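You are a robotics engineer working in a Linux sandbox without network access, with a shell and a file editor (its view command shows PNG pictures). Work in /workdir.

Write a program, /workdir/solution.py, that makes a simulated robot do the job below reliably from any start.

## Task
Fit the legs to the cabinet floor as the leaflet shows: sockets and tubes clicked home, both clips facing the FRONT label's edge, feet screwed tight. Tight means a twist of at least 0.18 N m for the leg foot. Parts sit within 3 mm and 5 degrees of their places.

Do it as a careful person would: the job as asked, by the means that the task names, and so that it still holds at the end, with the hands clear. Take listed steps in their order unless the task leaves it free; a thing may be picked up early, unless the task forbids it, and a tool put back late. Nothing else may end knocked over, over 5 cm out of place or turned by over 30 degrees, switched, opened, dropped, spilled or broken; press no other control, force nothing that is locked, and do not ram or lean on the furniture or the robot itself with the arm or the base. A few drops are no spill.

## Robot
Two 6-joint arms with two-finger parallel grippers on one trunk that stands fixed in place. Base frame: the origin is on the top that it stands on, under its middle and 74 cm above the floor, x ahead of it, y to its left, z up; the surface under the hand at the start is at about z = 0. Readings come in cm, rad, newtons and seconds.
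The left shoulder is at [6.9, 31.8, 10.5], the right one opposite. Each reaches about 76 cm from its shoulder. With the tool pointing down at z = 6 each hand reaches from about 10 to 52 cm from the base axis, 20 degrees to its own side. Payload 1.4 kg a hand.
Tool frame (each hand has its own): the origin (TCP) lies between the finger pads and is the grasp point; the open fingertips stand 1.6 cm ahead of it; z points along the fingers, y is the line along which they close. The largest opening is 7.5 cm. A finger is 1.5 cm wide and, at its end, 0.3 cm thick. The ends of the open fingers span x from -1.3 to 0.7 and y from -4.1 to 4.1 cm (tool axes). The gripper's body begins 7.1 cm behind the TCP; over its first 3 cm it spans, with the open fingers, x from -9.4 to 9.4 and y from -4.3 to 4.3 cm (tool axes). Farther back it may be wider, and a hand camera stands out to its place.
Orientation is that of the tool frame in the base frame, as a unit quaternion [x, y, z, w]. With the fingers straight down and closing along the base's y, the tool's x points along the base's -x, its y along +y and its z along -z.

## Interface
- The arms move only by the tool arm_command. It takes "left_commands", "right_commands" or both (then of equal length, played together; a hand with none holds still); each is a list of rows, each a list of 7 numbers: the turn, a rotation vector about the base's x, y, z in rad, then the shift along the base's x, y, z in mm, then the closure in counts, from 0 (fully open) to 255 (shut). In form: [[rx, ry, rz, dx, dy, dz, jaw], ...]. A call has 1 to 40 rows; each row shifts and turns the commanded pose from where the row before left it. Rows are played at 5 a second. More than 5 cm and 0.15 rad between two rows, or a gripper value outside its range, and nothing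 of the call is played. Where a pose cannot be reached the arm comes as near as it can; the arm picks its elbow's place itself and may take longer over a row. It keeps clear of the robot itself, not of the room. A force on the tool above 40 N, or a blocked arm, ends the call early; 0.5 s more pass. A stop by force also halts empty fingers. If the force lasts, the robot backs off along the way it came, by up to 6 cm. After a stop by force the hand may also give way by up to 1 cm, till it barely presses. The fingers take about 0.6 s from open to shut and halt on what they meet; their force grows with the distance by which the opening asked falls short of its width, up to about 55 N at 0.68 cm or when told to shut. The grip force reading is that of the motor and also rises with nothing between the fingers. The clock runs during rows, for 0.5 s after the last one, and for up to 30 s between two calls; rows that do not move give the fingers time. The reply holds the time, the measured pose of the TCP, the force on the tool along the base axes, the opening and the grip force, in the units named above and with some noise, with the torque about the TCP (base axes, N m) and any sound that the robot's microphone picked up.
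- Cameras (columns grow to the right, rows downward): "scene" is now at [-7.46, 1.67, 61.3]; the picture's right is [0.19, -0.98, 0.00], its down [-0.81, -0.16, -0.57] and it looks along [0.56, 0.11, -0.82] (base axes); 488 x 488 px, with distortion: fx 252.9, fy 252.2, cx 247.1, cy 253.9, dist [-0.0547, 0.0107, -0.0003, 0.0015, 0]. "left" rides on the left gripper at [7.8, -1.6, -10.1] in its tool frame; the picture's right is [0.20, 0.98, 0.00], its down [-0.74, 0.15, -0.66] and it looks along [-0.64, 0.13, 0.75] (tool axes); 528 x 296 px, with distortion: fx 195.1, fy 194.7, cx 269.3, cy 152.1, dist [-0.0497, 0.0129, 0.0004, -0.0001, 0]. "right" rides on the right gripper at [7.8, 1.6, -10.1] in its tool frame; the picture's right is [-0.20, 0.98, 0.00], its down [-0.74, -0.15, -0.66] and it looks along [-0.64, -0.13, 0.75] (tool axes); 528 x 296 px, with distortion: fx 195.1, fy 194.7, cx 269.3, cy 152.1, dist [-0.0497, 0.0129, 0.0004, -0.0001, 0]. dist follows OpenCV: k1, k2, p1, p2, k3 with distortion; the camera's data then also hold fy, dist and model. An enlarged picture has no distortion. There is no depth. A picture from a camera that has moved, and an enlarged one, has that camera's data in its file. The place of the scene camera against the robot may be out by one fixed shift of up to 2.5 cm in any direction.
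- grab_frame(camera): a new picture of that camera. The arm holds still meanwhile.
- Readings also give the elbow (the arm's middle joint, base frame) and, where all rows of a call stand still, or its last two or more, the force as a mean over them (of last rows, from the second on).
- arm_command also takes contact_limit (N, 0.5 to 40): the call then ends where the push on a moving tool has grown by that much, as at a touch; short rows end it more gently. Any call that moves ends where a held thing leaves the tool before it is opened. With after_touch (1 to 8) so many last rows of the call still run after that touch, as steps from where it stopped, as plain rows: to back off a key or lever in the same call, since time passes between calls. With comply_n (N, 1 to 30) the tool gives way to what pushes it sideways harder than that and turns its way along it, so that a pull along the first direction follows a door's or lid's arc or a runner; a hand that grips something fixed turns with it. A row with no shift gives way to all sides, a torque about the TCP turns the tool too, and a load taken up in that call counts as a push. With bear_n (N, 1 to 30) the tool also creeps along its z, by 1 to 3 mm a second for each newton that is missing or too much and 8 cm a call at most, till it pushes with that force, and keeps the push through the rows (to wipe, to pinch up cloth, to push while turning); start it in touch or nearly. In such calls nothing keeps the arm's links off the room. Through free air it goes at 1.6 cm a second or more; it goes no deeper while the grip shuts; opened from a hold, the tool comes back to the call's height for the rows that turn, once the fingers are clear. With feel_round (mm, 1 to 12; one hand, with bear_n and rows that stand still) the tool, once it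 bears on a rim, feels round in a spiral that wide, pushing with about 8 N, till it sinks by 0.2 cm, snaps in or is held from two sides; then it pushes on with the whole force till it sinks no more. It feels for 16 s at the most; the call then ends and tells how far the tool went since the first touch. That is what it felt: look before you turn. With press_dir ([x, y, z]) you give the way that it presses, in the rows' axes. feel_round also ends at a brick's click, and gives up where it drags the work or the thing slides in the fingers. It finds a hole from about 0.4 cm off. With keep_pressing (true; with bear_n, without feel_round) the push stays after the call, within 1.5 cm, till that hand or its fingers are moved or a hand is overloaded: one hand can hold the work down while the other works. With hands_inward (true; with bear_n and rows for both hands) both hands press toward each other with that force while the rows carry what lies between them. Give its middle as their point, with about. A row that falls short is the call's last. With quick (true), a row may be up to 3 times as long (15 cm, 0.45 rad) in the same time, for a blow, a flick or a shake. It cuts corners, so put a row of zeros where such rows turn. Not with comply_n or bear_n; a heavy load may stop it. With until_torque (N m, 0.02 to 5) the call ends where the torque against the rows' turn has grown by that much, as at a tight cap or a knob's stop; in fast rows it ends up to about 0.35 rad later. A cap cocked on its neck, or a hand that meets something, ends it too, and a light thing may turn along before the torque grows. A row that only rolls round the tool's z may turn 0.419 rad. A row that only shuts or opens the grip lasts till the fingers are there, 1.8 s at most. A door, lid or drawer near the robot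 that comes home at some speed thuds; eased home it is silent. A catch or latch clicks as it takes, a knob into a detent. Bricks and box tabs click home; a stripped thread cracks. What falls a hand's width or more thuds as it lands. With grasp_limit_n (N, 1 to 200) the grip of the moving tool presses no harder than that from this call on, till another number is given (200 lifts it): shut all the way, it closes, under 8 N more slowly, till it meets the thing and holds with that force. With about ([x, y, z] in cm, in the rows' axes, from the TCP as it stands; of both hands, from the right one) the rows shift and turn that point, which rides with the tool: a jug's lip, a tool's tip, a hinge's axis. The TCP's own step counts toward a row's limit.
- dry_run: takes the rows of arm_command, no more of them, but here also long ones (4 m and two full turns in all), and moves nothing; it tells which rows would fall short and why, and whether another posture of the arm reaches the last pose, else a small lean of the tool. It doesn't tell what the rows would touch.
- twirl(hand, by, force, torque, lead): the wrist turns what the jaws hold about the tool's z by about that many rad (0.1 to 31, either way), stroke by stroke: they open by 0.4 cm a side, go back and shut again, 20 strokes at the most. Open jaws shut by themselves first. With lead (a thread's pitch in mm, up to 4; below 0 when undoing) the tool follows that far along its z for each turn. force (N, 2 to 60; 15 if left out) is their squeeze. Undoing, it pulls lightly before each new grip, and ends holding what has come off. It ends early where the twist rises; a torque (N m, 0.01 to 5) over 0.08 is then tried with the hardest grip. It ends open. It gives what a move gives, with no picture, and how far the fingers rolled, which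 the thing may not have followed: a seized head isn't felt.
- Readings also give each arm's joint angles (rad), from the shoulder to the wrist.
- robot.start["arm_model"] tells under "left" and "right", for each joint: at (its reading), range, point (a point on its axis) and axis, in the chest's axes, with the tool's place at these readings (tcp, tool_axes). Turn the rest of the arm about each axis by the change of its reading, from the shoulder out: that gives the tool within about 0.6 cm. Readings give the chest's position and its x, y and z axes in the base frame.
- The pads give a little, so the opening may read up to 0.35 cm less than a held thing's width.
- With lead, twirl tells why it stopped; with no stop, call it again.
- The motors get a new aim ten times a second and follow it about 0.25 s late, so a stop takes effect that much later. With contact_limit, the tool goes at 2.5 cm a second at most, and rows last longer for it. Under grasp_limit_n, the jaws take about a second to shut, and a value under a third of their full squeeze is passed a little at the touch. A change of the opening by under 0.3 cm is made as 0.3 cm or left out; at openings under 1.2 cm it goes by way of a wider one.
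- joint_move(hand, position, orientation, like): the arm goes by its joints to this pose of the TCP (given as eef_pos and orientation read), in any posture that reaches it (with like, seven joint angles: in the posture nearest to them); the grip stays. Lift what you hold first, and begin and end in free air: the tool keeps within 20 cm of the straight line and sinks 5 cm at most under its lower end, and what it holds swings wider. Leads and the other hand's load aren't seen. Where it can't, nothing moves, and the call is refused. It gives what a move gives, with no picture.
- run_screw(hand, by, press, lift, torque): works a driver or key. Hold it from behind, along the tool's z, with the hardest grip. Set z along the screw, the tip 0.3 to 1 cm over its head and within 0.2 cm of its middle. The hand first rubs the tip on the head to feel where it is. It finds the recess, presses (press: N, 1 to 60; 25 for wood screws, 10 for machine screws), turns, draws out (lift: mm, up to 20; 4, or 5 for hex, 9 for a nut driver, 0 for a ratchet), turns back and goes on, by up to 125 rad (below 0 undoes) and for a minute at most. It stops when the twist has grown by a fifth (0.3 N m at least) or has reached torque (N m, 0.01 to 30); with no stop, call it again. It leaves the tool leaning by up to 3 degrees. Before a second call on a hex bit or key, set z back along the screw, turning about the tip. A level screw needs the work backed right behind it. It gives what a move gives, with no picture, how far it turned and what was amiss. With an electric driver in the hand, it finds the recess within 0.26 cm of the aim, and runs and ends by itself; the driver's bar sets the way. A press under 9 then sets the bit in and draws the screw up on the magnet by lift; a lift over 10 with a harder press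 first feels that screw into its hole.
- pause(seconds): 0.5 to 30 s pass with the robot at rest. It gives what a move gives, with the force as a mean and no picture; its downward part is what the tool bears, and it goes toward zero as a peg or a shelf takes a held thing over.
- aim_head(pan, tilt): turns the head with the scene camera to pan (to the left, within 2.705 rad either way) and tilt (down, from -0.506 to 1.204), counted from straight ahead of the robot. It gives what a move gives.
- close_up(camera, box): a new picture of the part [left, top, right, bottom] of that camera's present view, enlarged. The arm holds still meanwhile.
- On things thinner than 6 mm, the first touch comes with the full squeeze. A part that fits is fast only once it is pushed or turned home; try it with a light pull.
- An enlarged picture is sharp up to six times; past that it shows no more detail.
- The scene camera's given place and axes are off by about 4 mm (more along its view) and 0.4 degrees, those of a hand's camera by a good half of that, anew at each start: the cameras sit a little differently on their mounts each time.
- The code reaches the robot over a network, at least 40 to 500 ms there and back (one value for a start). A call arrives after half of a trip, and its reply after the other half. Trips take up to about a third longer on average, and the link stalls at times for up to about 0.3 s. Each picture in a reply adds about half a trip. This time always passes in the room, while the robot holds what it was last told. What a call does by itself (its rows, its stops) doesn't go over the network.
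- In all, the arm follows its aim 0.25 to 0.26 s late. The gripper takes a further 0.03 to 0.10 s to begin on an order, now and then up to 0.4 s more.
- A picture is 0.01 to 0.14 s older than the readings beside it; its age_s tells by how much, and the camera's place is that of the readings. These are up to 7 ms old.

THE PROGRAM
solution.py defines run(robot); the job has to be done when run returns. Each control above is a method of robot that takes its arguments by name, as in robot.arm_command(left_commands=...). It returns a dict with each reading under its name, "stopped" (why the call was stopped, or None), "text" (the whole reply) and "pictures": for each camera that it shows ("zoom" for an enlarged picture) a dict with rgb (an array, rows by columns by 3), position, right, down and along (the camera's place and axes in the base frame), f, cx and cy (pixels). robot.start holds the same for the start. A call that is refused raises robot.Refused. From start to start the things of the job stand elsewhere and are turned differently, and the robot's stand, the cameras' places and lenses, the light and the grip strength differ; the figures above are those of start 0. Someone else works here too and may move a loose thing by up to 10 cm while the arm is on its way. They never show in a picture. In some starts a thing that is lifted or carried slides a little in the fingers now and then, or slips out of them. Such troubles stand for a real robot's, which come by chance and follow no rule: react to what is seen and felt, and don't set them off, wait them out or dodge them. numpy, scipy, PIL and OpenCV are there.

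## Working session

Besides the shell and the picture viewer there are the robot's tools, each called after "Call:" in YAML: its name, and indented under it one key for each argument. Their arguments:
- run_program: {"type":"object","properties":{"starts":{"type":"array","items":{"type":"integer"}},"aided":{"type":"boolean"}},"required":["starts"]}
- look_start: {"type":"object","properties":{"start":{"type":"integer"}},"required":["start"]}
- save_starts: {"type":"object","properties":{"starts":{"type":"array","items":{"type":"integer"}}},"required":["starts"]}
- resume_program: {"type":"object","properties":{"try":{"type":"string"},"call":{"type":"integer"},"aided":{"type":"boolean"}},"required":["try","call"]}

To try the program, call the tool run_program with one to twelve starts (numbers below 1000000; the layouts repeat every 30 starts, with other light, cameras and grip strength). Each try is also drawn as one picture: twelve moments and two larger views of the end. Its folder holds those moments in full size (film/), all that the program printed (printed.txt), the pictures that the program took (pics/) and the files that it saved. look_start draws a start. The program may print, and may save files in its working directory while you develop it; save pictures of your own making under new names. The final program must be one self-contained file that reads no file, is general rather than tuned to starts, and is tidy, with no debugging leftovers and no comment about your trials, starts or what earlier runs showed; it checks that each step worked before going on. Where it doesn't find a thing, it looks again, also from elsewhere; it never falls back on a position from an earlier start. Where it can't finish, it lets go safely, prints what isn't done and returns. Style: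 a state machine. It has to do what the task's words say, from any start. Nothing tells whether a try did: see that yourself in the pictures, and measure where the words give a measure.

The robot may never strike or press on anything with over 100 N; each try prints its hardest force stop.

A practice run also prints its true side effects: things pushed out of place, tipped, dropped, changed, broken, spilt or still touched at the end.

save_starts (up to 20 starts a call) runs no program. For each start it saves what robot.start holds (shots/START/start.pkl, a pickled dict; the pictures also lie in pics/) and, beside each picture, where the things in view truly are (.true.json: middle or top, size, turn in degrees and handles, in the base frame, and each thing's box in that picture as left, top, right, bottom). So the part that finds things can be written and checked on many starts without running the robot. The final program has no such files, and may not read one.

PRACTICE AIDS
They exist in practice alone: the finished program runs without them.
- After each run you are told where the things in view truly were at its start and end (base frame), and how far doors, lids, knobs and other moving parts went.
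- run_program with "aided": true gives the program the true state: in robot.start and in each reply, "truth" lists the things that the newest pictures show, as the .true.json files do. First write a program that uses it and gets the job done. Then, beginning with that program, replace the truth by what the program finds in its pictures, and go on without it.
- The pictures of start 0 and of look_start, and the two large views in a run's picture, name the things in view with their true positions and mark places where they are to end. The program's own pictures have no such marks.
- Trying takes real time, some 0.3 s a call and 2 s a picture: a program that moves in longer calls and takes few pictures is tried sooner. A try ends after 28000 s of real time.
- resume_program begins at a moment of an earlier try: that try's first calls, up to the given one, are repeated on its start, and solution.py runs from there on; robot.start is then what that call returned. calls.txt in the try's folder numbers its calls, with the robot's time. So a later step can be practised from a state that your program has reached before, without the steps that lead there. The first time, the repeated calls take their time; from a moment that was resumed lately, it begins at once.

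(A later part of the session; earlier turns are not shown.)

```bash
cd /workdir && cat src/d_shape.py src/e_parts.py
```

```text
# ---------------------------------------------------------------- shapes

def box_corners(low, high):
    return np.array([[x, y, z] for x in (low[0], high[0]) for y in (low[1], high[1]) for z in (low[2], high[2])], float)


def box_lines(low, high):
    c = box_corners(low, high)
    return [(c[i], c[i + k]) for k in (1, 2, 4) for i in range(8) if not i & k]


def bevelled_lines(low, high, bevel):
    """The edges of a box whose edges are cut off: the outlines of its six faces."""
    lines = []
    for axis in np.eye(3):
        inset = bevel * (1 - axis)
        lines += [(a, b) for a, b in box_lines(low + inset, high - inset) if (a - b) @ axis == 0]
    return np.array(lines)


def flat_lines(low, high, z):
    c = [(low[0], low[1], z), (high[0], low[1], z), (high[0], high[1], z), (low[0], high[1], z)]
    return [(c[i - 1], c[i]) for i in range(4)]


class Shape:
    """A solid: a profile of (radius, height) points turned round z, counter-clockwise, plus convex blocks.
    Its drawn edges are the profile's rims and outlines, and the given lines and circles."""

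    def __init__(self, profile=(), blocks=(), lines=(), circles=()):
        self.profile = np.array(profile, float).reshape(-1, 2)
        self.blocks = [np.array(b, float) for b in blocks]
        self.planes = [np.unique(ConvexHull(b).equations.round(6), axis=0) for b in self.blocks]
        self.lines = np.array(lines, float).reshape(-1, 2, 3)
        self.circles = list(circles)
        self.start, self.end = self.profile, np.roll(self.profile, -1, 0)
        self.normal = unit((self.end - self.start)[:, ::-1] * [1, -1])
        ring = np.linspace(0, 2 * np.pi, 16, endpoint=False)
        rims = [np.c_[r * np.cos(ring), r * np.sin(ring), z + 0 * ring] for r, z in self.profile]
        self.corners = np.vstack(rims + self.blocks + [self.lines.reshape(-1, 3)])
        self.middle = (self.corners.min(0) + self.corners.max(0)) / 2
        self.radius = np.linalg.norm(self.corners - self.middle, axis=1).max()

    def gap(self, points):
        """How far points lie outside the solid, its bores counted as filled."""
        gap, across = np.full(len(points), np.inf), np.hypot(points[:, 0], points[:, 1])
        for (r0, z0), (r1, z1) in zip(self.start, self.end):
            if z1 > z0:
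                out, over = across - max(r0, r1), np.abs(points[:, 2] - (z0 + z1) / 2) - (z1 - z0) / 2
                gap = np.minimum(gap, np.hypot(np.maximum(out, 0), np.maximum(over, 0)) + np.minimum(np.maximum(out, over), 0))
        for planes in self.planes:
            gap = np.minimum(gap, (points @ planes[:, :3].T + planes[:, 3]).max(1))
        return gap

    def hit(self, eye, rays):
        """How far each unit ray from the eye goes till it meets the solid (inf where it misses)."""
        reach = np.full(len(rays), np.inf)
        to_middle = self.middle - eye
        near = to_middle @ to_middle - np.maximum(rays @ to_middle, 0) ** 2 < self.radius ** 2
        rays, found = rays[near], reach[near]
        with np.errstate(divide="ignore", invalid="ignore"):
            flat_a, flat_b, flat_c = (rays[:, :2] ** 2).sum(1), rays[:, :2] @ eye[:2], eye[:2] @ eye[:2]
            for (r0, z0), (r1, z1) in zip(self.start, self.end):
                if z0 == z1:
                    t = (z0 - eye[2]) / rays[:, 2]
                    rr = flat_c + t * (2 * flat_b + t * flat_a)
                    found = np.where((t > 0) & (t < found) & ((rr - r0 * r0) * (rr - r1 * r1) <= 0), t, found)
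                elif r0 + r1 > 0:
                    slope = (r1 - r0) / (z1 - z0)
                    at_eye, rate = r0 + slope * (eye[2] - z0), slope * rays[:, 2]
                    a, b = flat_a - rate ** 2, flat_b - at_eye * rate
                    root = np.sqrt(b * b - a * (flat_c - at_eye ** 2))
                    for t in ((-b - root) / a, (-b + root) / a):
                        z = eye[2] + t * rays[:, 2]
                        found = np.where((t > 0) & (t < found) & ((z - z0) * (z - z1) <= 0), t, found)
            for planes in self.planes:
                rate = rays @ planes[:, :3].T
                t = -(planes[:, :3] @ eye + planes[:, 3]) / rate
                enter, leave = np.where(rate < 0, t, 0).max(1), np.where(rate >= 0, t, np.inf).min(1)
                found = np.where((enter < leave) & (enter < found), enter, found)
        reach[near] = found
        return reach

    def edges(self, eye, spacing):
        """Points on the edges that can be seen from the eye, and the edges' directions there."""
        points, directions, lifted = [], [], []

        def add_line(a, b, outward):
            count = max(1, round(np.linalg.norm(b - a) / spacing))
            points.append(a + (np.arange(count)[:, None] + 0.5) / count * (b - a))
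            directions.append(np.tile(unit(b - a), (count, 1)))
            lifted.append(points[-1] + 0.02 * outward)

        def add_circle(centre, r, outward):
            angle = np.linspace(0, 2 * np.pi, max(12, round(2 * np.pi * r / spacing)), endpoint=False)
            radial = np.c_[np.cos(angle), np.sin(angle), 0 * angle]
            points.append(centre + r * radial)
            directions.append(radial[:, [1, 0, 2]] * [-1, 1, 0])
            lifted.append(points[-1] + 0.02 * (outward[0] * radial + outward[1] * UP))

        for i, ((r0, z0), (r1, z1)) in enumerate(zip(self.start, self.end)):
            if r0 > 0:
                add_circle(UP * z0, r0, unit(self.normal[i] + self.normal[i - 1]))
            if r0 == r1 and z1 > z0 and np.hypot(*eye[:2]) > r0:
                for side in (-1, 1):
                    angle = math.atan2(eye[1], eye[0]) + side * math.acos(r0 / np.hypot(*eye[:2]))
                    radial = np.array([math.cos(angle), math.sin(angle), 0])
                    add_line(r0 * radial + UP * z0, r0 * radial + UP * z1, radial)
        for a, b in self.lines:
            add_line(a, b, np.zeros(3))
        for centre, r in self.circles:
            add_circle(np.array(centre), r, (0, 1))
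        points, directions, lifted = np.vstack(points), np.vstack(directions), np.vstack(lifted) - eye
        seen = self.hit(eye, unit(lifted)) > np.linalg.norm(lifted, axis=1) - 0.03
        return points[seen], directions[seen]


class Body:
    """A shape at a pose."""

    def __init__(self, shape, pose):
        self.shape, self.pose = shape, pose

    def moved(self, motion):
        return Body(self.shape, motion @ self.pose)

    def hit(self, eye, rays):
        return self.shape.hit(self.pose.inv()(eye), rays @ self.pose.R)

    @property
    def middle(self):
        return self.pose(self.shape.middle)

    @property
    def corners(self):
        return self.pose(self.shape.corners)

    def gap(self, points):
        return self.shape.gap(self.pose.inv()(points))

    def silhouette(self, view, step=2):
        """The pixels of the view that the body covers."""
        covered = np.zeros(view.size[::-1], bool)
        local = view.pose.inv()(self.corners)
        if (local[:, 2] < 1).all():
            return covered
        box = np.array([[0, 0], view.size]) if (local[:, 2] < 1).any() else view.pixels(local)
        (left, top), (right, bottom) = (np.clip(c, 0, view.size).astype(int) for c in (box.min(0) - 2, box.max(0) + 3))
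        rows, columns = np.arange(top, bottom, step), np.arange(left, right, step)
        if len(rows) and len(columns):
            met = np.isfinite(self.hit(view.pose.p, view.rays(grid(rows, columns)[:, ::-1] + (step - 1) / 2)))
            met = met.reshape(len(rows), -1).repeat(step, 0).repeat(step, 1)
            covered[top:bottom, left:right] = met[:bottom - top, :right - left]
        return covered


def rod(a, b, radius):
    length = np.linalg.norm(b - a)
    return Body(Shape([(0, 0), (radius, 0), (radius, length), (0, length)]), Pose(turn_between(UP, b - a), a))


def unhidden(eye, points, screens, slack=0.1):
    """Which points none of the screening bodies hides from the eye."""
    distance = np.linalg.norm(points - eye, axis=1)
    rays, seen = (points - eye) / distance[:, None], np.ones(len(points), bool)
    for screen in screens:
        seen &= screen.hit(eye, rays) > distance - slack
    return seen


def seen_edges(view, bodies, screens=(), gap=5.0):
    """The bodies' edge points that the view shows, about so many pixels apart, and their directions."""
    eye, points, directions = view.pose.p, [], []
    for body in bodies:
        uneven = 8 < body.shape.radius > 0.25 * np.linalg.norm(body.middle - eye)
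        spacing = 0.2 if uneven else np.clip(gap / view.scale_at(body.middle), body.shape.radius / 60, 0.8)
        p, d = body.shape.edges(body.pose.inv()(eye), spacing)
        p, d = body.pose(p), d @ body.pose.R.T
        local = view.pose.inv()(p)
        pixels = view.pixels(local)
        keep = (local[:, 2] > 2) & view.holds(pixels, 3) & (np.abs((unit(local) * (d @ view.pose.R)).sum(1)) < 0.97)
        if uneven:
            shares = np.minimum(np.linalg.norm(view.project(p + spacing * d) - pixels, axis=1) / gap, 1)
            keep &= np.diff(np.floor(np.cumsum(shares)), prepend=0) > 0
        keep[keep] = unhidden(eye, p[keep], [b for b in list(bodies) + list(screens) if b is not body])
        points.append(p[keep])
        directions.append(d[keep])
    return np.vstack(points), np.vstack(directions)


def edge_pixels(view, points, directions):
    pixels = view.project(points)
    along = unit(view.project(points + 0.01 * directions) - pixels)
    return pixels, along[:, ::-1] * [1, -1]


def doubled(normals):
    """The cosine and sine of twice the normals' direction."""
    return np.c_[normals[:, 0] ** 2 - normals[:, 1] ** 2, 2 * normals.prod(1)]


def shift_scores(view, pixels, normals, reach, blur=1.2):
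    """How well edges at these pixels match the picture's for each shift of up to reach pixels each way."""
    reach = int(reach)
    low, high = np.floor(pixels.min(0)).astype(int), np.ceil(pixels.max(0)).astype(int) + 1
    stencil = np.zeros((*(high - low)[::-1], 2), np.float32)
    at = np.round(pixels).astype(int) - low
    np.add.at(stencil, (at[:, 1], at[:, 0]), doubled(normals))
    field = np.pad(view.edge_field, ((reach + 1,) * 2, (reach + 1,) * 2, (0, 0)))
    field = field[low[1] + 1:high[1] + 2 * reach + 1, low[0] + 1:high[0] + 2 * reach + 1]
    return cv2.GaussianBlur(cv2.matchTemplate(field, stencil, cv2.TM_CCORR), (0, 0), blur) / len(pixels)


class Fit:
    """Moves a rigid group of bodies till its edges lie on the pictures' edges.
    The motion is counted about and along the axes of frame; slack gives its expected size (3 shifts, 3 turns)."""

    def __init__(self, views, bodies, frame, slack, screens=()):
        self.views, self.bodies, self.frame, self.screens = views, bodies, frame, list(screens)
        self.slack = np.maximum(np.array(slack, float), 1e-5)
        self.state, self.spread = np.zeros(6), np.diag(self.slack ** 2)
        self.match, self.count = 0.0, 0

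    def motion_of(self, state):
        return self.frame @ Pose(turn(state[3:]), state[:3]) @ self.frame.inv()

    @property
    def motion(self):
        return self.motion_of(self.state)

    def edges(self, view):
        motion = self.motion
        points, directions = seen_edges(view, [b.moved(motion) for b in self.bodies], self.screens)
        return motion.inv()(points), directions @ motion.R

    def linear(self, view, points, directions):
        """The edge points' pixels and normals, and how the pixels move with the state."""
        motion = self.motion
        pixels, normals = edge_pixels(view, motion(points), directions @ motion.R.T)
        rates = [(view.project(self.motion_of(self.state + 1e-4 * step)(points)) - pixels) / 1e-4 for step in np.eye(6)]
        return pixels, normals, np.stack(rates, -1)

    def solve(self, rates, offsets, weights):
        stiffness = (rates.T * weights) @ rates + np.diag(self.slack ** -2.0)
        self.spread = np.linalg.inv(stiffness)
        return self.spread @ ((rates.T * weights) @ offsets - self.state / self.slack ** 2)

    def starts(self, view, reach, count):
        """States in which the edges, shifted as a whole by up to reach pixels, match best, with their scores."""
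        points, directions = self.edges(view)
        if len(points) < 12:
            return []
        pixels, normals, rates = self.linear(view, points, directions)
        scores = shift_scores(view, pixels, normals, reach)
        rows, columns = np.nonzero(scores == ndimage.maximum_filter(scores, 7))
        rates, found = rates.reshape(-1, 6), []
        gain = np.linalg.solve(rates.T @ rates / len(points) + np.diag(self.slack ** -2.0), rates.T / len(points))
        for k in np.argsort(-scores[rows, columns])[:count]:
            shift = np.array([columns[k], rows[k]]) - int(reach)
            found.append((scores[rows[k], columns[k]], self.state + gain @ np.tile(shift, len(points))))
        return found

    def refine(self, reaches=(8, 5, 3, 2)):
        for reach in reaches:
            edges = [(view, *self.edges(view)) for view in self.views]
            edges = [e for e in edges if len(e[1])]
            self.match, self.count = 0.0, sum(len(e[1]) for e in edges)
            if self.count < 12:
                break
            for _ in range(2):
                rates, offsets, clear = [], [], []
                for view, points, directions in edges:
                    pixels, normals, rate = self.linear(view, points, directions)
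                    offset, clarity = view.edges_near(pixels, normals, reach)
                    rates.append(np.einsum("nik,ni->nk", rate, normals))
                    offsets.append(offset)
                    clear.append(clarity)
                rates, offsets, clear = np.vstack(rates), np.concatenate(offsets), np.concatenate(clear)
                step = np.zeros(6)
                for width in (0.6 * reach, 0.35 * reach, 0.3 * reach):
                    weights = clear / (1 + ((offsets - rates @ step) / width) ** 2) ** 2
                    step = self.solve(rates, offsets, weights / (0.5 + 0.5 * reach) ** 2)
                self.state = self.state + step
                self.match = float(np.mean(clear * np.exp(-0.5 * (offsets - rates @ step) ** 2)))
        return self

    def best_of(self, starts, reaches):
        """Refines each of the starts and keeps the one that ends best.
        An end that shows much less of the bodies than was expected counts as a worse match."""
        self.state = np.zeros(6)
        ends, expected = [], sum(len(self.edges(view)[0]) for view in self.views)
        for self.state in starts:
            self.refine(reaches)
            self.match *= min(1.0, 1.25 * self.count / max(expected, 1)) ** 0.5
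            ends.append((self.state, self.spread, self.match, self.count))
        if ends:
            self.state, self.spread, self.match, self.count = max(ends, key=lambda e: e[2] - 0.002 * ((e[0] / self.slack) ** 2).sum())
        return self

    def search(self, reach, guesses=(np.zeros(6),), count=3, reaches=(8, 5, 3, 2)):
        """Starts from the guessed states, each shifted by up to reach pixels in the first view."""
        starts = []
        for self.state in np.array(guesses, float):
            starts += self.starts(self.views[0], reach, count)
        return self.best_of([state for _, state in sorted(starts, key=lambda start: -start[0])[:count]], reaches)

    def scan(self, reach, step=0.15, count=3, reaches=(8, 5, 3, 2)):
        """Starts from the shifts, of up to reach cm along each axis, that match best in all views together."""
        ticks = np.arange(-reach, reach + step / 2, step)
        shifts = grid(ticks, ticks, ticks)
        scores = np.zeros(len(shifts))
        for view in self.views:
            points, directions = self.edges(view)
            if len(points):
                stride = 1 + len(points) // 400
                pixels, normals, rates = self.linear(view, points[::stride], directions[::stride])
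                shifted = pixels + np.einsum("nik,sk->sni", rates[..., :3], shifts)
                field = view.sample(cv2.GaussianBlur(view.edge_field, (0, 0), 1.5), shifted)
                scores += stride * np.einsum("sni,ni->s", field, doubled(normals))
        peaks = np.nonzero(scores == ndimage.maximum_filter(scores.reshape([len(ticks)] * 3), 5).ravel())[0]
        return self.best_of([np.r_[shifts[k], 0, 0, 0] for k in peaks[np.argsort(-scores[peaks])[:count]]], reaches)


# ---------------------------------------------------------------- the things of the job

BOARD_TOP = 2.0
HOLES = np.array([[8.0, 14.5, 0], [-7.5, 14.5, 0], [8.0, -14.5, 0], [-7.5, -14.5, 0]])
FRONT_LABEL = ((-12.3, -5.5), (-9.3, 5.5))
BOARD = Shape(blocks=[box_corners((-13, -20, -1.8), (13, 20, 0))],
              lines=box_lines((-13, -20, -1.8), (13, 20, 0)) + flat_lines((0, -5), (4, 5), 0.03) + flat_lines(*FRONT_LABEL, 0.03),
              circles=[(hole, 1.77) for hole in HOLES])
BOARD_PRINT = Shape(blocks=[box_corners((-14.3, -21.3, -2), (14.3, 21.3, -1.7)), box_corners((-0.3, -5.3, 0), (4.3, 5.3, 0.05)),
                            box_corners((-12.6, -5.8, 0), (-9, 5.8, 0.05))])

HOLDER_TOP, HOLDER_HOLE_FLOOR = 2.2, 1.0
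HOLDER_HOLES = grid([-4.5, 4.5], [-4.5, 4.5], [0.0])
HOLDER = Shape(blocks=[box_corners((-7, -7, -HOLDER_TOP), (7, 7, 0))], lines=flat_lines((-7, -7), (7, 7), 0),
               circles=[(hole, 1.36) for hole in HOLDER_HOLES])

SHEET = Pose(turn(LEFT * (0.5 - np.pi / 2)), UP * 0.2)
LEAFLET = Shape(blocks=[np.vstack([SHEET(grid([0, 30.1], [-21, 21], [0])), grid([0, 19.3], [-21, 21], [0])])],
                lines=SHEET(np.array(flat_lines((0, -21), (30.1, 21), 0.02) + flat_lines((2.05, -19.4), (10.95, -5.7), 0.02))))

PLATE, NECK = ((3.3, -2.6, 0), (3.7, 2.6, 1.8)), ((2.0, -0.8, 0.3), (3.4, 0.8, 1.5))
PLATE_LINES, NECK_LINES = bevelled_lines(*PLATE, 0.09), bevelled_lines(*NECK, 0.09)


class Grip(NamedTuple):
    """Where a part can be taken: at a height on its axis, or aside of it across a flat face; ahead: nearer the fingertips."""
    height: float
    width: float
    cost: float = 0.0
    aside: float = 0.0
    ahead: float = 0.0


class Kind:
    """A kind of part. Its frame stands on its axis at its lower end.
    tone: its brightness against the table's.
    rests: the turns, in degrees, that bring it into its other resting postures.
    home: its height over the board when fitted. depth: how far it goes in. loose: how much of that is left to push or screw."""

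    def __init__(self, name, shape, legs, tone, grips, rests, home, depth, loose):
        self.name, self.shape, self.legs, self.tone, self.grips = name, shape, legs, tone, grips
        self.home, self.depth, self.loose, self.round = home, depth, loose, not shape.blocks
        self.postures = [self.resting(turn(np.radians(rest))) for rest in [(0, 0, 0), *rests]]

    def resting(self, R):
        middle = R @ (UP * self.shape.middle[2])
        return Pose(R, [-middle[0], -middle[1], -(self.shape.corners @ R[2]).min()])

    def has_yaw(self, pose):
        return not self.round or abs(pose.axis[2]) < 0.99


SOCKET = Kind("socket", Shape([(0, 0), (1.5, 0), (1.7, 0.2), (1.7, 0.9), (2.9, 0.9), (2.9, 1.18), (2.8, 1.29), (2.3, 1.29),
                               (2.15, 1.5), (2.15, 3.7), (1.93, 3.7), (1.75, 3.52), (1.75, 1.2), (0, 1.2)]),
              legs=(0, 1, 2, 3), tone=(0.15, 0.62), grips=(Grip(3.6, 4.3), Grip(1.05, 5.8, 1.5)), rests=((0, 106.7, 0), (0, 180, 0)),
              home=-0.9, depth=0.9, loose=0.25)
TUBE = Kind("tube", Shape([(0, 0), (1.5, 0), (1.7, 0.2), (1.7, 4.0), (2.1, 4.0), (2.1, 4.4), (1.7, 4.4), (1.7, 8.65),
                           (1.55, 8.8), (1.36, 8.8), (1.22, 8.65), (1.22, 3.0), (0, 3.0)]),
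            legs=(0, 1, 2, 3), tone=(0.45, 1.25), rests=((0, 84, 0), (0, 180, 0)),
            grips=(Grip(7.0, 3.4), Grip(6.6, 3.4, 0.5, ahead=0.7), Grip(2.0, 3.4, 0.8), Grip(2.0, 3.4, 1.2, ahead=0.7)),
            home=0.35, depth=2.45, loose=0.25)
CLIP = Kind("clip", Shape([(1.9, 0), (2.19, 0), (2.19, 1.8), (1.9, 1.8), (1.75, 1.65), (1.75, 0.15)],
                          [PLATE_LINES.reshape(-1, 3), NECK_LINES.reshape(-1, 3)],
                          [*PLATE_LINES, *(line for line in NECK_LINES if line[0, 0] != line[1, 0])]),
            legs=(1, 3), tone=(0.7, 2.6), rests=((0, 90, 0), (89.9, 5.3, -5.3)),
            grips=(Grip(2.2, 4.38), Grip(0.9, 4.38, 1.5), Grip(2.2, 5.89, 0.1, aside=0.755), Grip(0.9, 5.89, 1.5, aside=0.755)),
            home=4.75, depth=4.4, loose=0.0)
FOOT = Kind("foot", Shape([(0, 0), (0.88, 0), (1.19, 0.31), (1.19, 2.6), (1.65, 2.6), (1.65, 3.1), (2.6, 3.1), (2.6, 4.5),
                           (2.5, 4.6), (2.0, 4.6), (2.0, 4.45), (0, 4.45)]),
            legs=(0, 1, 2, 3), tone=(0.25, 0.85), rests=((0, 63.2, 0), (0, 180, 0)),
            grips=(Grip(3.9, 5.2), Grip(4.5, 5.2, 1.0), Grip(2.7, 5.2, 1.5), Grip(0.8, 2.38, 1.0)),
            home=6.55, depth=2.6, loose=0.9)
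KINDS = (SOCKET, TUBE, CLIP, FOOT)


class Part(Body):
    """A part that is not fitted yet, and how well it matched the picture that showed it."""

    def __init__(self, kind, pose, score=0.0):
        super().__init__(kind.shape, pose)
        self.kind, self.score = kind, score


class Seat:
    """The place of one part on one leg. Its state is "empty", "loose" or "fast"."""

    def __init__(self, kind, leg):
        self.kind, self.leg, self.state, self.yaw = kind, leg, "empty", 0.0
        self.home = upright(HOLES[leg] + UP * kind.home, np.pi)

    @property
    def pose(self):
        """Where its part is or is to be put, in the board's frame."""
        return self.home @ upright(UP * self.kind.loose * (self.state != "fast"), self.yaw * (self.state == "loose"))

    def __str__(self):
        x, y = HOLES[self.leg, :2]
        return f"the {'front' if x < 0 else 'back'} {'left' if y > 0 else 'right'} {self.kind.name}"


class World:
    """What is known to be on the table."""

    def __init__(self):
        self.board = self.leaflet = self.holder = None
        self.parts = []
        self.seats = [Seat(kind, leg) for kind in KINDS for leg in kind.legs]

    def assembly(self, without=None):
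        """The board with all that sits in its seats."""
        filled = [seat for seat in self.seats if seat.state != "empty" and seat is not without]
        return [Body(BOARD, self.board)] + [Body(seat.kind.shape, self.board @ seat.pose) for seat in filled]

    def furniture(self):
        return [Body(shape, pose) for shape, pose in ((LEAFLET, self.leaflet), (HOLDER, self.holder)) if pose]

    def bodies(self, without=None):
        return self.assembly(without) + self.furniture() + [part for part in self.parts if part is not without]

    def missing(self, parts):
        """The kinds of which more are needed than there are among these parts."""
        needed = [seat.kind for seat in self.seats if seat.state == "empty"]
        return [kind for kind in KINDS if needed.count(kind) > sum(part.kind is kind for part in parts)]

    def level(self, point):
        """The height of what a part would rest on at that place."""
        if (np.abs(self.board.inv()(point)[:2]) < (13, 20)).all():
            return BOARD_TOP
        if self.holder and (np.abs(self.holder.inv()(point)[:2]) < 7).all():
            in_hole = np.linalg.norm((self.holder(HOLDER_HOLES) - point)[:, :2], axis=1).min() < 1.6
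            return HOLDER_HOLE_FLOOR if in_hole else HOLDER_TOP
        return 0.0


# ---------------------------------------------------------------- the robot's own shape

FINGER = np.array([[0.75, 0, 1.65], [0.75, 0.35, 1.65], [-0.3, 0, 1.5], [-0.3, 0.35, 1.5], [-5.5, 0, -4], [-5.5, 2.6, -5.5],
                   [0.75, 2.7, -4.6], [0.75, 2.7, -7.2], [0.75, 0, -7.2], [-5.5, 0, -7.2]])
ARM_PLATE = Shape(blocks=[box_corners((-4.2, -10.5, -10.5), (4.2, 10.5, -10))])
POLE = [rod(np.zeros(3), UP * 3, 6.0), rod(UP * 2, np.array([-21.0, 0, 52]), 3.0)]
HEAD = rod(np.array([-13.0, 0, 50]), np.array([-13.0, 0, 72]), 13.0)


def gripper_shape(width, margin=0.0):
    grown = FINGER + margin * np.sign(FINGER - [0, 0.2, 0])
    fingers = [(grown + [0, width / 2, 0]) * [1, side, 1] for side in (-1, 1)]
    return Shape(blocks=fingers + [box_corners((-9.4, -4.3, -11), (0.8 + margin, 4.3, -6.2 + margin))])


PARKED_HAND = Shape(blocks=[box_corners((-10, -7, -14), (11, 7, 2))])


def arm_base(kin, margin=0.0):
    return [Body(ARM_PLATE, upright(kin.base)), rod(kin.base * [1, 1, 0], kin.base + UP * 3, 4.8 + margin)]


def arm_links(kin, q, margin=0.0):
    (_, shoulder, elbow, knuckle, wrist, _), _, tool = kin.chain(q)
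    ends = [(shoulder, elbow), (elbow - unit(knuckle - elbow) * 4, knuckle), (knuckle, wrist),
            (wrist - tool.axis * 3, wrist + tool.axis * 10)]
    return [rod(a, b, radius + margin) for (a, b), radius in zip(ends, (4.3, 5.5, 4.5, 5.0))]
```

```bash
cd /workdir && cat src/f_arm.py src/g_calib.py src/j_eyes.py
```

```text
# ---------------------------------------------------------------- driving the arms

JOINT_STIFFNESS = np.array([80.0, 80, 80, 10, 10, 10])
JOINT_DRAG, MOST_LAG = np.array([5, 19, 15, 14, 11, 13]) * 1e-3, 0.06
RAISED_ANGLES, STOWED_ANGLES = np.array([[0, -0.4, 1.5, 0.8, 0, 0], [0, -0.8, 1.3, 0.4, 0, 0]])
FULL_OPENING, FULL_GRIP = 7.5, 200


class Link:
    """The robot, with its newest readings and the sounds that it has heard."""

    def __init__(self, robot):
        self.robot, self.readings, self.sounds = robot, dict(robot.start), []

    def call(self, control, **arguments):
        try:
            reply = getattr(self.robot, control)(**arguments)
        except self.robot.Refused as refusal:
            raise Trouble(f"{control} was refused: {refusal}") from refusal
        self.readings.update(reply)
        self.sounds += [line for line in reply["text"].splitlines() if line.startswith("heard")]
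        return reply

    def picture(self, camera, box=None):
        if box is None:
            return View(self.call("grab_frame", camera=camera)["pictures"][camera])
        return View(self.call("close_up", camera=camera, box=[float(b) for b in box])["pictures"]["zoom"])

    def heard_snap(self):
        return any("snap" in sound or "click" in sound for sound in self.sounds)


def eased(count):
    """Shares of a way for so many rows, slow at both ends."""
    speed = np.minimum(np.minimum(np.arange(count) + 0.7, np.arange(count)[::-1] + 0.5), 2.5)
    return np.cumsum(speed) / speed.sum()


class Arm:
    """One arm with soft, sticky joints. Its angles and poses are the true ones: the readings plus learnt offsets."""

    def __init__(self, link, side):
        self.link, self.side = link, side
        start = link.robot.start
        self.kin = Kinematics(start["arm_model"][side], start["chest position"])
        self.rest_angles = np.array([0.9 * np.sign(self.kin.base[1]), -0.15, 1.35, 1.25, 0, 0])
        self.offsets, self.mount, self.mount_error = np.zeros(6), Pose(), Pose()
        self.drag = np.array([-JOINT_DRAG, JOINT_DRAG])
        self.jaw = 255 * max(0.0, 1 - self.width / FULL_OPENING)
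        self.aim, self.mishaps = None, []

    def read(self, name):
        return self.link.readings[f"{self.side}_{name}"]

    @property
    def motor_angles(self):
        return self.kin.from_reading(self.read("joint angles"))

    @property
    def angles(self):
        return self.motor_angles + self.offsets

    @property
    def pose(self):
        return self.kin.forward(self.angles)

    @property
    def width(self):
        return self.read("width")

    def is_near(self, q):
        return np.abs(self.angles - q).max() < 0.2

    def misgivings(self, tools):
        """For each tool pose, about how often a step has failed in a pose like it."""
        count = np.zeros(len(tools.p))
        for mishap in self.mishaps:
            aside = np.linalg.norm((tools.p - mishap.p)[:, :2], axis=1)
            turned = np.linalg.norm(tools.R - mishap.R, axis=(1, 2))
            count += np.exp(-(aside / 3) ** 2 - (turned / 0.4) ** 2)
        return count

    def solve(self, R, p):
        """Joint angles for poses, and the room that is left to their limits."""
        return self.kin.inverse(R, p, self.offsets)

    def angles_for(self, pose, lean=0.08):
        """Joint angles for a pose; the tool leans outward by up to so much where it does not reach otherwise."""
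        across = np.cross(unit((pose.p - self.kin.base) * [1, 1, 0]), UP)
        leans = np.linspace(0, lean, 17)
        q, room = self.solve(turn_about(across, leans) @ pose.R, np.tile(pose.p, (len(leans), 1)))
        if room.max() < -0.02:
            raise Trouble(f"the {self.side} hand cannot reach {pose.p.round(1)}")
        return q[np.argmax(room >= min(0.01, room.max()))]

    def move_joints(self, q):
        pose = self.kin.forward(q)
        reply = self.link.call("joint_move", hand=self.side, position=pose.p.tolist(), like=self.kin.to_reading(q),
                               orientation=Rotation.from_matrix(pose.R).as_quat().tolist())
        self.aim = None if reply["stopped"] else q
        return reply

    def swing(self, *postures):
        """Goes by the joints from posture to posture, where straight rows would turn the arm round."""
        for q in postures:
            self.move_joints(q)
        self.play([self.known_aim()])
        if not self.is_near(postures[-1]):
            raise Trouble(f"the {self.side} arm did not reach its posture")

    def known_aim(self):
        """The motor angles that the arm is told to hold. After a stop they are set anew, to where it is."""
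        if self.aim is None:
            here = np.clip(self.motor_angles, self.kin.low + 0.005, self.kin.high - 0.005)
            self.move_joints(here)
            self.aim = here
        return self.aim

    def play(self, aims, jaws=None, **options):
        """Sends motor angles, one set for each row, and returns the last reply."""
        rows, last, longest = [], self.kin.forward(self.known_aim()), 3 if options.get("quick") else 1
        for aim, jaw in zip(aims, [self.jaw] * len(aims) if jaws is None else jaws):
            self.aim, self.jaw = np.clip(aim, self.kin.low + 0.002, self.kin.high - 0.002), jaw
            pose = self.kin.forward(self.aim)
            step = np.r_[rotvec(pose.R @ last.R.T), 10 * (pose.p - last.p)]
            pieces = max(1, math.ceil(max(np.linalg.norm(step[:3]) / 0.147, np.linalg.norm(step[3:]) / 49) / longest))
            rows += [[*(step / pieces).tolist(), float(round(jaw))]] * pieces
            last = pose
        for first in range(0, len(rows), 40):
            reply = self.link.call("arm_command", **{f"{self.side}_commands": rows[first:first + 40]}, **options)
            if reply["stopped"] or "out of reach" in reply["text"]:
                self.aim = None
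                break
        return reply

    def aims_along(self, path):
        """Motor aims that lead each joint by its drag, so that the arm truly follows the path.
        In a single step, a joint that has lagged by more than that keeps its longer lead."""
        lead, aims = self.known_aim() - self.motor_angles, []
        lagged = np.clip(lead, -3 * JOINT_DRAG, 3 * JOINT_DRAG) * (len(path) == 1)
        drag = np.minimum(self.drag[0], lagged), np.maximum(self.drag[1], lagged)
        for step, q in zip(np.diff(np.vstack([self.angles, path]), axis=0), path):
            lead = np.clip(np.clip(lead, *drag) + 14 * step, *drag)
            aims.append(q - self.offsets + lead)
        return aims

    def follow(self, path, opening=None, **options):
        """Takes the arm along a path of joint angles through free air."""
        before, aims = self.angles, self.aims_along(path)
        if opening is not None:
            self.jaw = jaw_for(opening)
        reply = self.play(aims + aims[-1:], **options)
        if reply["stopped"] or not self.is_near(path[-1]):
            self.aim = None
            raise Trouble(f"the {self.side} arm was stopped: {reply['stopped'] or 'something is in its way'}")
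        if self.aim is None or len(path) > 1 and np.abs(self.aim - self.motor_angles).max() > MOST_LAG:
            self.aim = None
        else:
            ending = np.vstack([before, path])[-4:]
            self.learn_drag(ending[-1] - ending[0], before)

    def learn_drag(self, last_way, before):
        lag = self.aim - self.motor_angles
        for joint in np.nonzero((np.abs(last_way) > 0.004) & (np.abs(self.angles - before) > 0.003))[0]:
            side, usual = int(last_way[joint] > 0), JOINT_DRAG[joint] * np.sign(last_way[joint])
            seen = np.clip(lag[joint], usual - JOINT_DRAG[joint] * 0.7, usual + JOINT_DRAG[joint] * 0.7)
            self.drag[side, joint] += 0.25 * (seen - self.drag[side, joint])

    def straight_path(self, *goals, step=2.0):
        """Joint angles, one set for each row, along straight lines from the tool's pose through the goals."""
        path = []
        for start, goal in zip([self.pose, *goals], goals):
            length = max(np.linalg.norm(goal.p - start.p) / step, np.linalg.norm(rotvec(goal.R @ start.R.T)) / 0.12)
            path += [self.angles_for(start.toward(goal, share), 0.25) for share in eased(math.ceil(length + 1.2))]
        return path

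    def go_straight(self, *goals, step=2.0):
        self.follow(self.straight_path(*goals, step=step))

    def rows_through(self, corners, step=4.2):
        """Joint angles, one set for each row, along straight joint moves from corner to corner."""
        fine = np.vstack([np.linspace(a, b, 8, endpoint=False) for a, b in zip(corners, corners[1:])] + [corners[-1]])
        tools = self.kin.forward(fine)
        turns = np.linalg.norm(rotvec(tools.R[1:] @ tools.R[:-1].swapaxes(1, 2)), axis=1)
        rows = np.r_[0, np.cumsum(np.maximum(np.linalg.norm(np.diff(tools.p, axis=0), axis=1) / step, turns / 0.135) + 1e-6)]
        at = eased(math.ceil(rows[-1] + 2.2)) * rows[-1]
        return np.array([np.interp(at, rows, joint) for joint in fine.T]).T

    def settle(self, goal, within, tries=4):
        """Nudges the sticky joints till the tool is at the goal, and returns how far off it is."""
        target = self.angles_for(goal)
        for _ in range(tries):
            if np.linalg.norm(goal.p - self.pose.p) < within and np.abs(target - self.angles).max() < 0.02:
                break
            self.step_to(goal)
        return np.linalg.norm(goal.p - self.pose.p)

    def step_to(self, goal):
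        """Makes one small step to the goal, with as few of the joints moved as will do."""
        error = self.angles_for(goal) - self.angles
        weighted = self.kin.jacobian(self.angles) * np.array([1, 1, 1, 6, 6, 6])[:, None]
        step, free = np.zeros(6), np.abs(error) > min(0.002, np.abs(error).max() / 2)
        step[free] = np.linalg.lstsq(weighted[:, free], weighted @ error, rcond=None)[0]
        self.follow([self.angles + step])

    def strain(self, push, twist=0.0):
        """How far the aims must lie beyond the joints to push down (N) and to twist clockwise (N m)."""
        return -self.kin.jacobian(self.angles)[[2, 5]].T @ [push / 100, twist] / JOINT_STIFFNESS

    def bear(self, path, push, **options):
        """Follows a path in touch with something, pushing down on it."""
        strain = self.strain(push)
        aims = [aim + strain for aim in self.aims_along(path)]
        return self.play(aims + aims[-1:], **options)

    def exert(self, q, push, twist=0.0):
        aim = q - self.offsets + self.strain(push, twist)
        return self.play([(self.known_aim() + aim) / 2, aim, aim])

    def set_opening(self, width, rows=1, **options):
        return self.play([self.known_aim()] * rows, np.linspace(self.jaw, jaw_for(width), rows + 1)[1:], **options)

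    def grip(self, width, force=FULL_GRIP):
        self.set_opening(0, grasp_limit_n=force)
        if not self.holds(width):
            raise Trouble(f"the {self.side} hand closed to {self.width} cm, not to {width} cm")

    def holds(self, width):
        return self.jaw > 250 and abs(self.width - width + 0.05) < 0.45


def jaw_for(opening):
    return 255 * float(np.clip(1 - opening / FULL_OPENING, 0, 1))

# ---------------------------------------------------------------- calibration

BOARD_SLACK = [5.0, 5.0, 0.1]
HEAD_SLACK = [1.2, 1.2, 1.2, 0, 0, 0, 0.3, 0.3, 0.5, 0.006, 0.006, 0.006]
ARM_SLACK = [0.011, 0.011, 0.011, 0.032, 0.032, 0.032, 0.25, 0.25, 0.3, 0.006, 0.006, 0.006]
SIGHTING_NOISE = np.array([0.06, 0.06, 0.06, 0.003, 0.003, 0.003])


class Calibration:
    """Finds the joints' offsets, the cameras' true places and the board's place from sightings of the board."""

    def __init__(self, eyes, board_guess):
        self.eyes, self.sightings = eyes, []
        self.guess = np.r_[board_guess.p[:2], board_guess.yaw]
        self.slack = np.array(BOARD_SLACK + HEAD_SLACK + ARM_SLACK * 2)
        self.state = np.zeros(len(self.slack))

    def unpack(self, state):
        values = state * self.slack
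        x, y, yaw = self.guess + values[:3]
        return upright([x, y, BOARD_TOP], yaw), dict(zip(("scene", *HANDS), values[3:].reshape(3, 2, 6)))

    @property
    def board(self):
        return self.unpack(self.state)[0]

    def add(self, camera, view, screens=()):
        """Takes in a picture, if it shows the board clearly."""
        view, arm = self.eyes.placed(camera, view), self.eyes.arms.get(camera)
        fit = Fit([view], [Body(BOARD, self.board)], view.pose, [1, 1, 1, 0.08, 0.08, 0.08], screens)
        fit.search(40, [[0, 0, 0, 0, 0, roll] for roll in np.arange(-0.12, 0.121, 0.03)], count=4)
        if fit.match < 0.65 or fit.count < 60:
            return False
        weights = np.linalg.cholesky(np.linalg.inv(fit.spread + np.diag(SIGHTING_NOISE ** 2))).T
        self.sightings.append((camera, arm.motor_angles if arm else view.told, view.pose.inv() @ fit.motion @ self.board, weights))
        self.solve()
        return True

    def residuals(self, state):
        (board, errors), terms = self.unpack(state), [state]
        for camera, told, board_in_camera, weights in self.sightings:
            (offsets, mount_error), arm = errors[camera], self.eyes.arms.get(camera)
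            carrier = arm.kin.forward(told + offsets) @ arm.mount if arm else told.shifted(offsets[:3])
            error = board_in_camera @ board.inv() @ carrier @ small_motion(mount_error)
            term = weights @ np.r_[error.p, rotvec(error.R)]
            terms.append(term / (1 + term @ term / 30) ** 0.25)
        return np.concatenate(terms)

    def solve(self):
        self.state = least_squares(self.residuals, self.state, ftol=1e-3).x
        for camera, (offsets, mount_error) in self.unpack(self.state)[1].items():
            if camera == "scene":
                self.eyes.head_shift, self.eyes.head_error = offsets[:3], small_motion(mount_error)
            else:
                self.eyes.arms[camera].offsets, self.eyes.arms[camera].mount_error = offsets, small_motion(mount_error)

# ---------------------------------------------------------------- looking

LOCAL_SLACK = [0.6, 0.6, 0.6, 0.02, 0.02, 0.02]


class Eyes:
    """The three cameras. What a hand's camera finds is given in that arm's own reckoning of where it is."""

    def __init__(self, link, arms, world):
        self.link, self.arms, self.world = link, arms, world
        self.head_shift, self.head_error = np.zeros(3), Pose()
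        self.wide = {camera: link.picture(camera) for camera in ("scene", *HANDS)}
        for side, arm in arms.items():
            told = Pose(Rotation.from_quat(arm.read("orientation")).as_matrix(), arm.read("eef_pos"))
            arm.mount = told.inv() @ self.wide[side].told

    def placed(self, camera, view):
        arm = self.arms.get(camera)
        view.pose = arm.pose @ arm.mount @ arm.mount_error if arm else view.told.shifted(self.head_shift) @ self.head_error
        return view

    def look(self, camera):
        self.wide[camera] = self.placed(camera, self.link.picture(camera))
        return self.wide[camera]

    def zoom(self, camera, point, radius):
        wide = self.placed(camera, self.wide[camera])
        half = min(radius * wide.scale_at(point), wide.size.min() / 2 - 1)
        middle = np.clip(wide.project(point), half, wide.size - half)
        return self.placed(camera, self.link.picture(camera, [*(middle - half), *(middle + half)]))

    def face(self, point):
        """Turns the head toward a point and takes a picture."""
        x, y, z = point - self.wide["scene"].told.p * [1, 0, 1]
        self.link.call("aim_head", pan=math.atan2(y, x), tilt=min(1.2, math.atan2(-z, math.hypot(x, y))))
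        return self.look("scene")

    def fingers(self, arm, margin=0.3):
        return Body(gripper_shape(arm.width, margin), arm.pose)

    def robot_bodies(self):
        return POLE + [body for arm in self.arms.values()
                       for body in (*arm_base(arm.kin), *arm_links(arm.kin, arm.angles), self.fingers(arm))]

    def screens(self, arm, point, without=None):
        """The fingers, and what stands near enough to the point to hide it from the hand's camera."""
        near = [body for body in self.world.bodies(without) if np.linalg.norm(body.middle - point) < 22 and body.shape.radius < 8]
        return [self.fingers(arm), *near]

    def part(self, arm, part, without=None):
        """Where a part that is expected under the hand is, and how well it matches."""
        view = self.zoom(arm.side, part.middle, part.shape.radius + 2.5)
        has_yaw = part.kind.has_yaw(part.pose)
        fit = Fit([view], [part], Pose(None, part.middle), flat_slack(1.5, 0.4 * has_yaw, 0.5, 0.015),
                  self.screens(arm, part.middle, without or part))
        yaws = np.arange(-0.63, 0.64, 0.09) if has_yaw else [0]
        fit.search(2 * view.scale_at(part.middle), [[0, 0, 0, 0, 0, yaw] for yaw in yaws], count=6 if has_yaw else 3)
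        return fit.motion @ part.pose, fit.match * (fit.count > 50)

    def parts(self, arm, kinds, around, without=None):
        """The parts in the hand's whole picture that are not known yet. Each likely patch is looked at closely."""
        world, view, found = self.world, self.look(arm.side), []
        screens = world.assembly() + world.furniture() + self.robot_bodies()
        known = [part for part in world.parts if part is not without]
        for patch in PartFinder(view, world, screens, known, around).find(kinds, 10, least=0.25):
            if np.linalg.norm(patch.middle - view.pose.p) < 50:
                close, area = self.zoom(arm.side, patch.middle, 8), patch.middle[:2] + [[-4], [4]]
                found += PartFinder(close, world, screens, known + found, patch.middle, area).find(kinds, 3)
        return found

    def held(self, arm, kind, hold):
        """The held part's pose in the tool's frame."""
        part = Body(kind.shape, arm.pose @ hold)
        view, fingers = self.zoom(arm.side, part.middle, kind.shape.radius + 1.2), [self.fingers(arm, 0.15)]
        scale, skew = view.scale_at(part.middle), 0.02 if kind.round else 0.06
        fit = Fit([view], [part], arm.pose, [0.5, 0.3, 0.5, skew, 0.08, skew], fingers).search(0.7 * scale)
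        if fit.match < 0.62:
            slid = Fit([view], [part], arm.pose, [1.5, 0.3, 1.5, skew, 0.3, 3 * skew], fingers)
            slid.search(2.2 * scale, [[0, 0, 0, 0, lean, 0] for lean in np.arange(-0.6, 0.61, 0.12)], count=6, reaches=(12, 8, 5, 3, 2))
            fit = slid if slid.match > fit.match + 0.04 else fit
        if fit.match < 0.4:
            raise Trouble(f"the {kind.name} in the {arm.side} hand cannot be made out")
        return arm.pose.inv() @ fit.motion @ part.pose

    def site(self, arm, point, screens=(), without=None):
        """The motion that takes the board and its legs to where the hand sees them, or None."""
        views = [self.look(arm.side), self.zoom(arm.side, point, 6.5)]
        screens, bodies = [self.fingers(arm, 0.4), *screens, *self.world.parts], self.world.assembly(without)
        if without:
            screens.append(Body(without.kind.shape, self.world.board @ without.pose))
        for far in (False, True):
            fit = Fit(views, bodies, Pose(None, point), flat_slack(4, 0.15, 0.6, 0.02) if far else LOCAL_SLACK, screens)
            if far:
                fit.search(70, [[0, 0, 0, 0, 0, yaw] for yaw in np.arange(-0.2, 0.21, 0.04)], count=5, reaches=(12, 8, 5, 3, 2))
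            else:
                fit.scan(1.35)
            board, *legs = [body.moved(fit.motion) for body in bodies]
            outline = Fit(views, [board], board.pose, np.zeros(6), screens + legs).refine((3,))
            if fit.count > 60 and fit.match > 0.48 and (outline.match > 0.62 or outline.count < 25):
                return fit.motion
        return None

    def seated(self, view, seat, site, screens):
        """How high over its home a seat's part is seen, how far it is turned, and how well it matches."""
        kind, home, best = seat.kind, site @ self.world.board @ seat.home, (0.0, 0.0, 0.0)
        screens = [body.moved(site) for body in self.world.assembly(seat)] + list(screens)
        for height, yaw in grid(np.unique([0, kind.loose / 2, kind.loose]), [0] if kind.round else [0, -0.2, 0.2, -0.45, 0.45]):
            fit = Fit([view], [Body(kind.shape, home)], home, [0.06, 0.06, 1.0, 0.01, 0.01, 0.5 * (not kind.round)], screens)
            fit.state = np.array([0, 0, height, 0, 0, yaw])
            fit.refine((10, 6, 4, 3, 2))
            best = max(best, (fit.match * (fit.count > 25), fit.state[2], fit.state[5]))
        return best[1], best[2], best[0]
```

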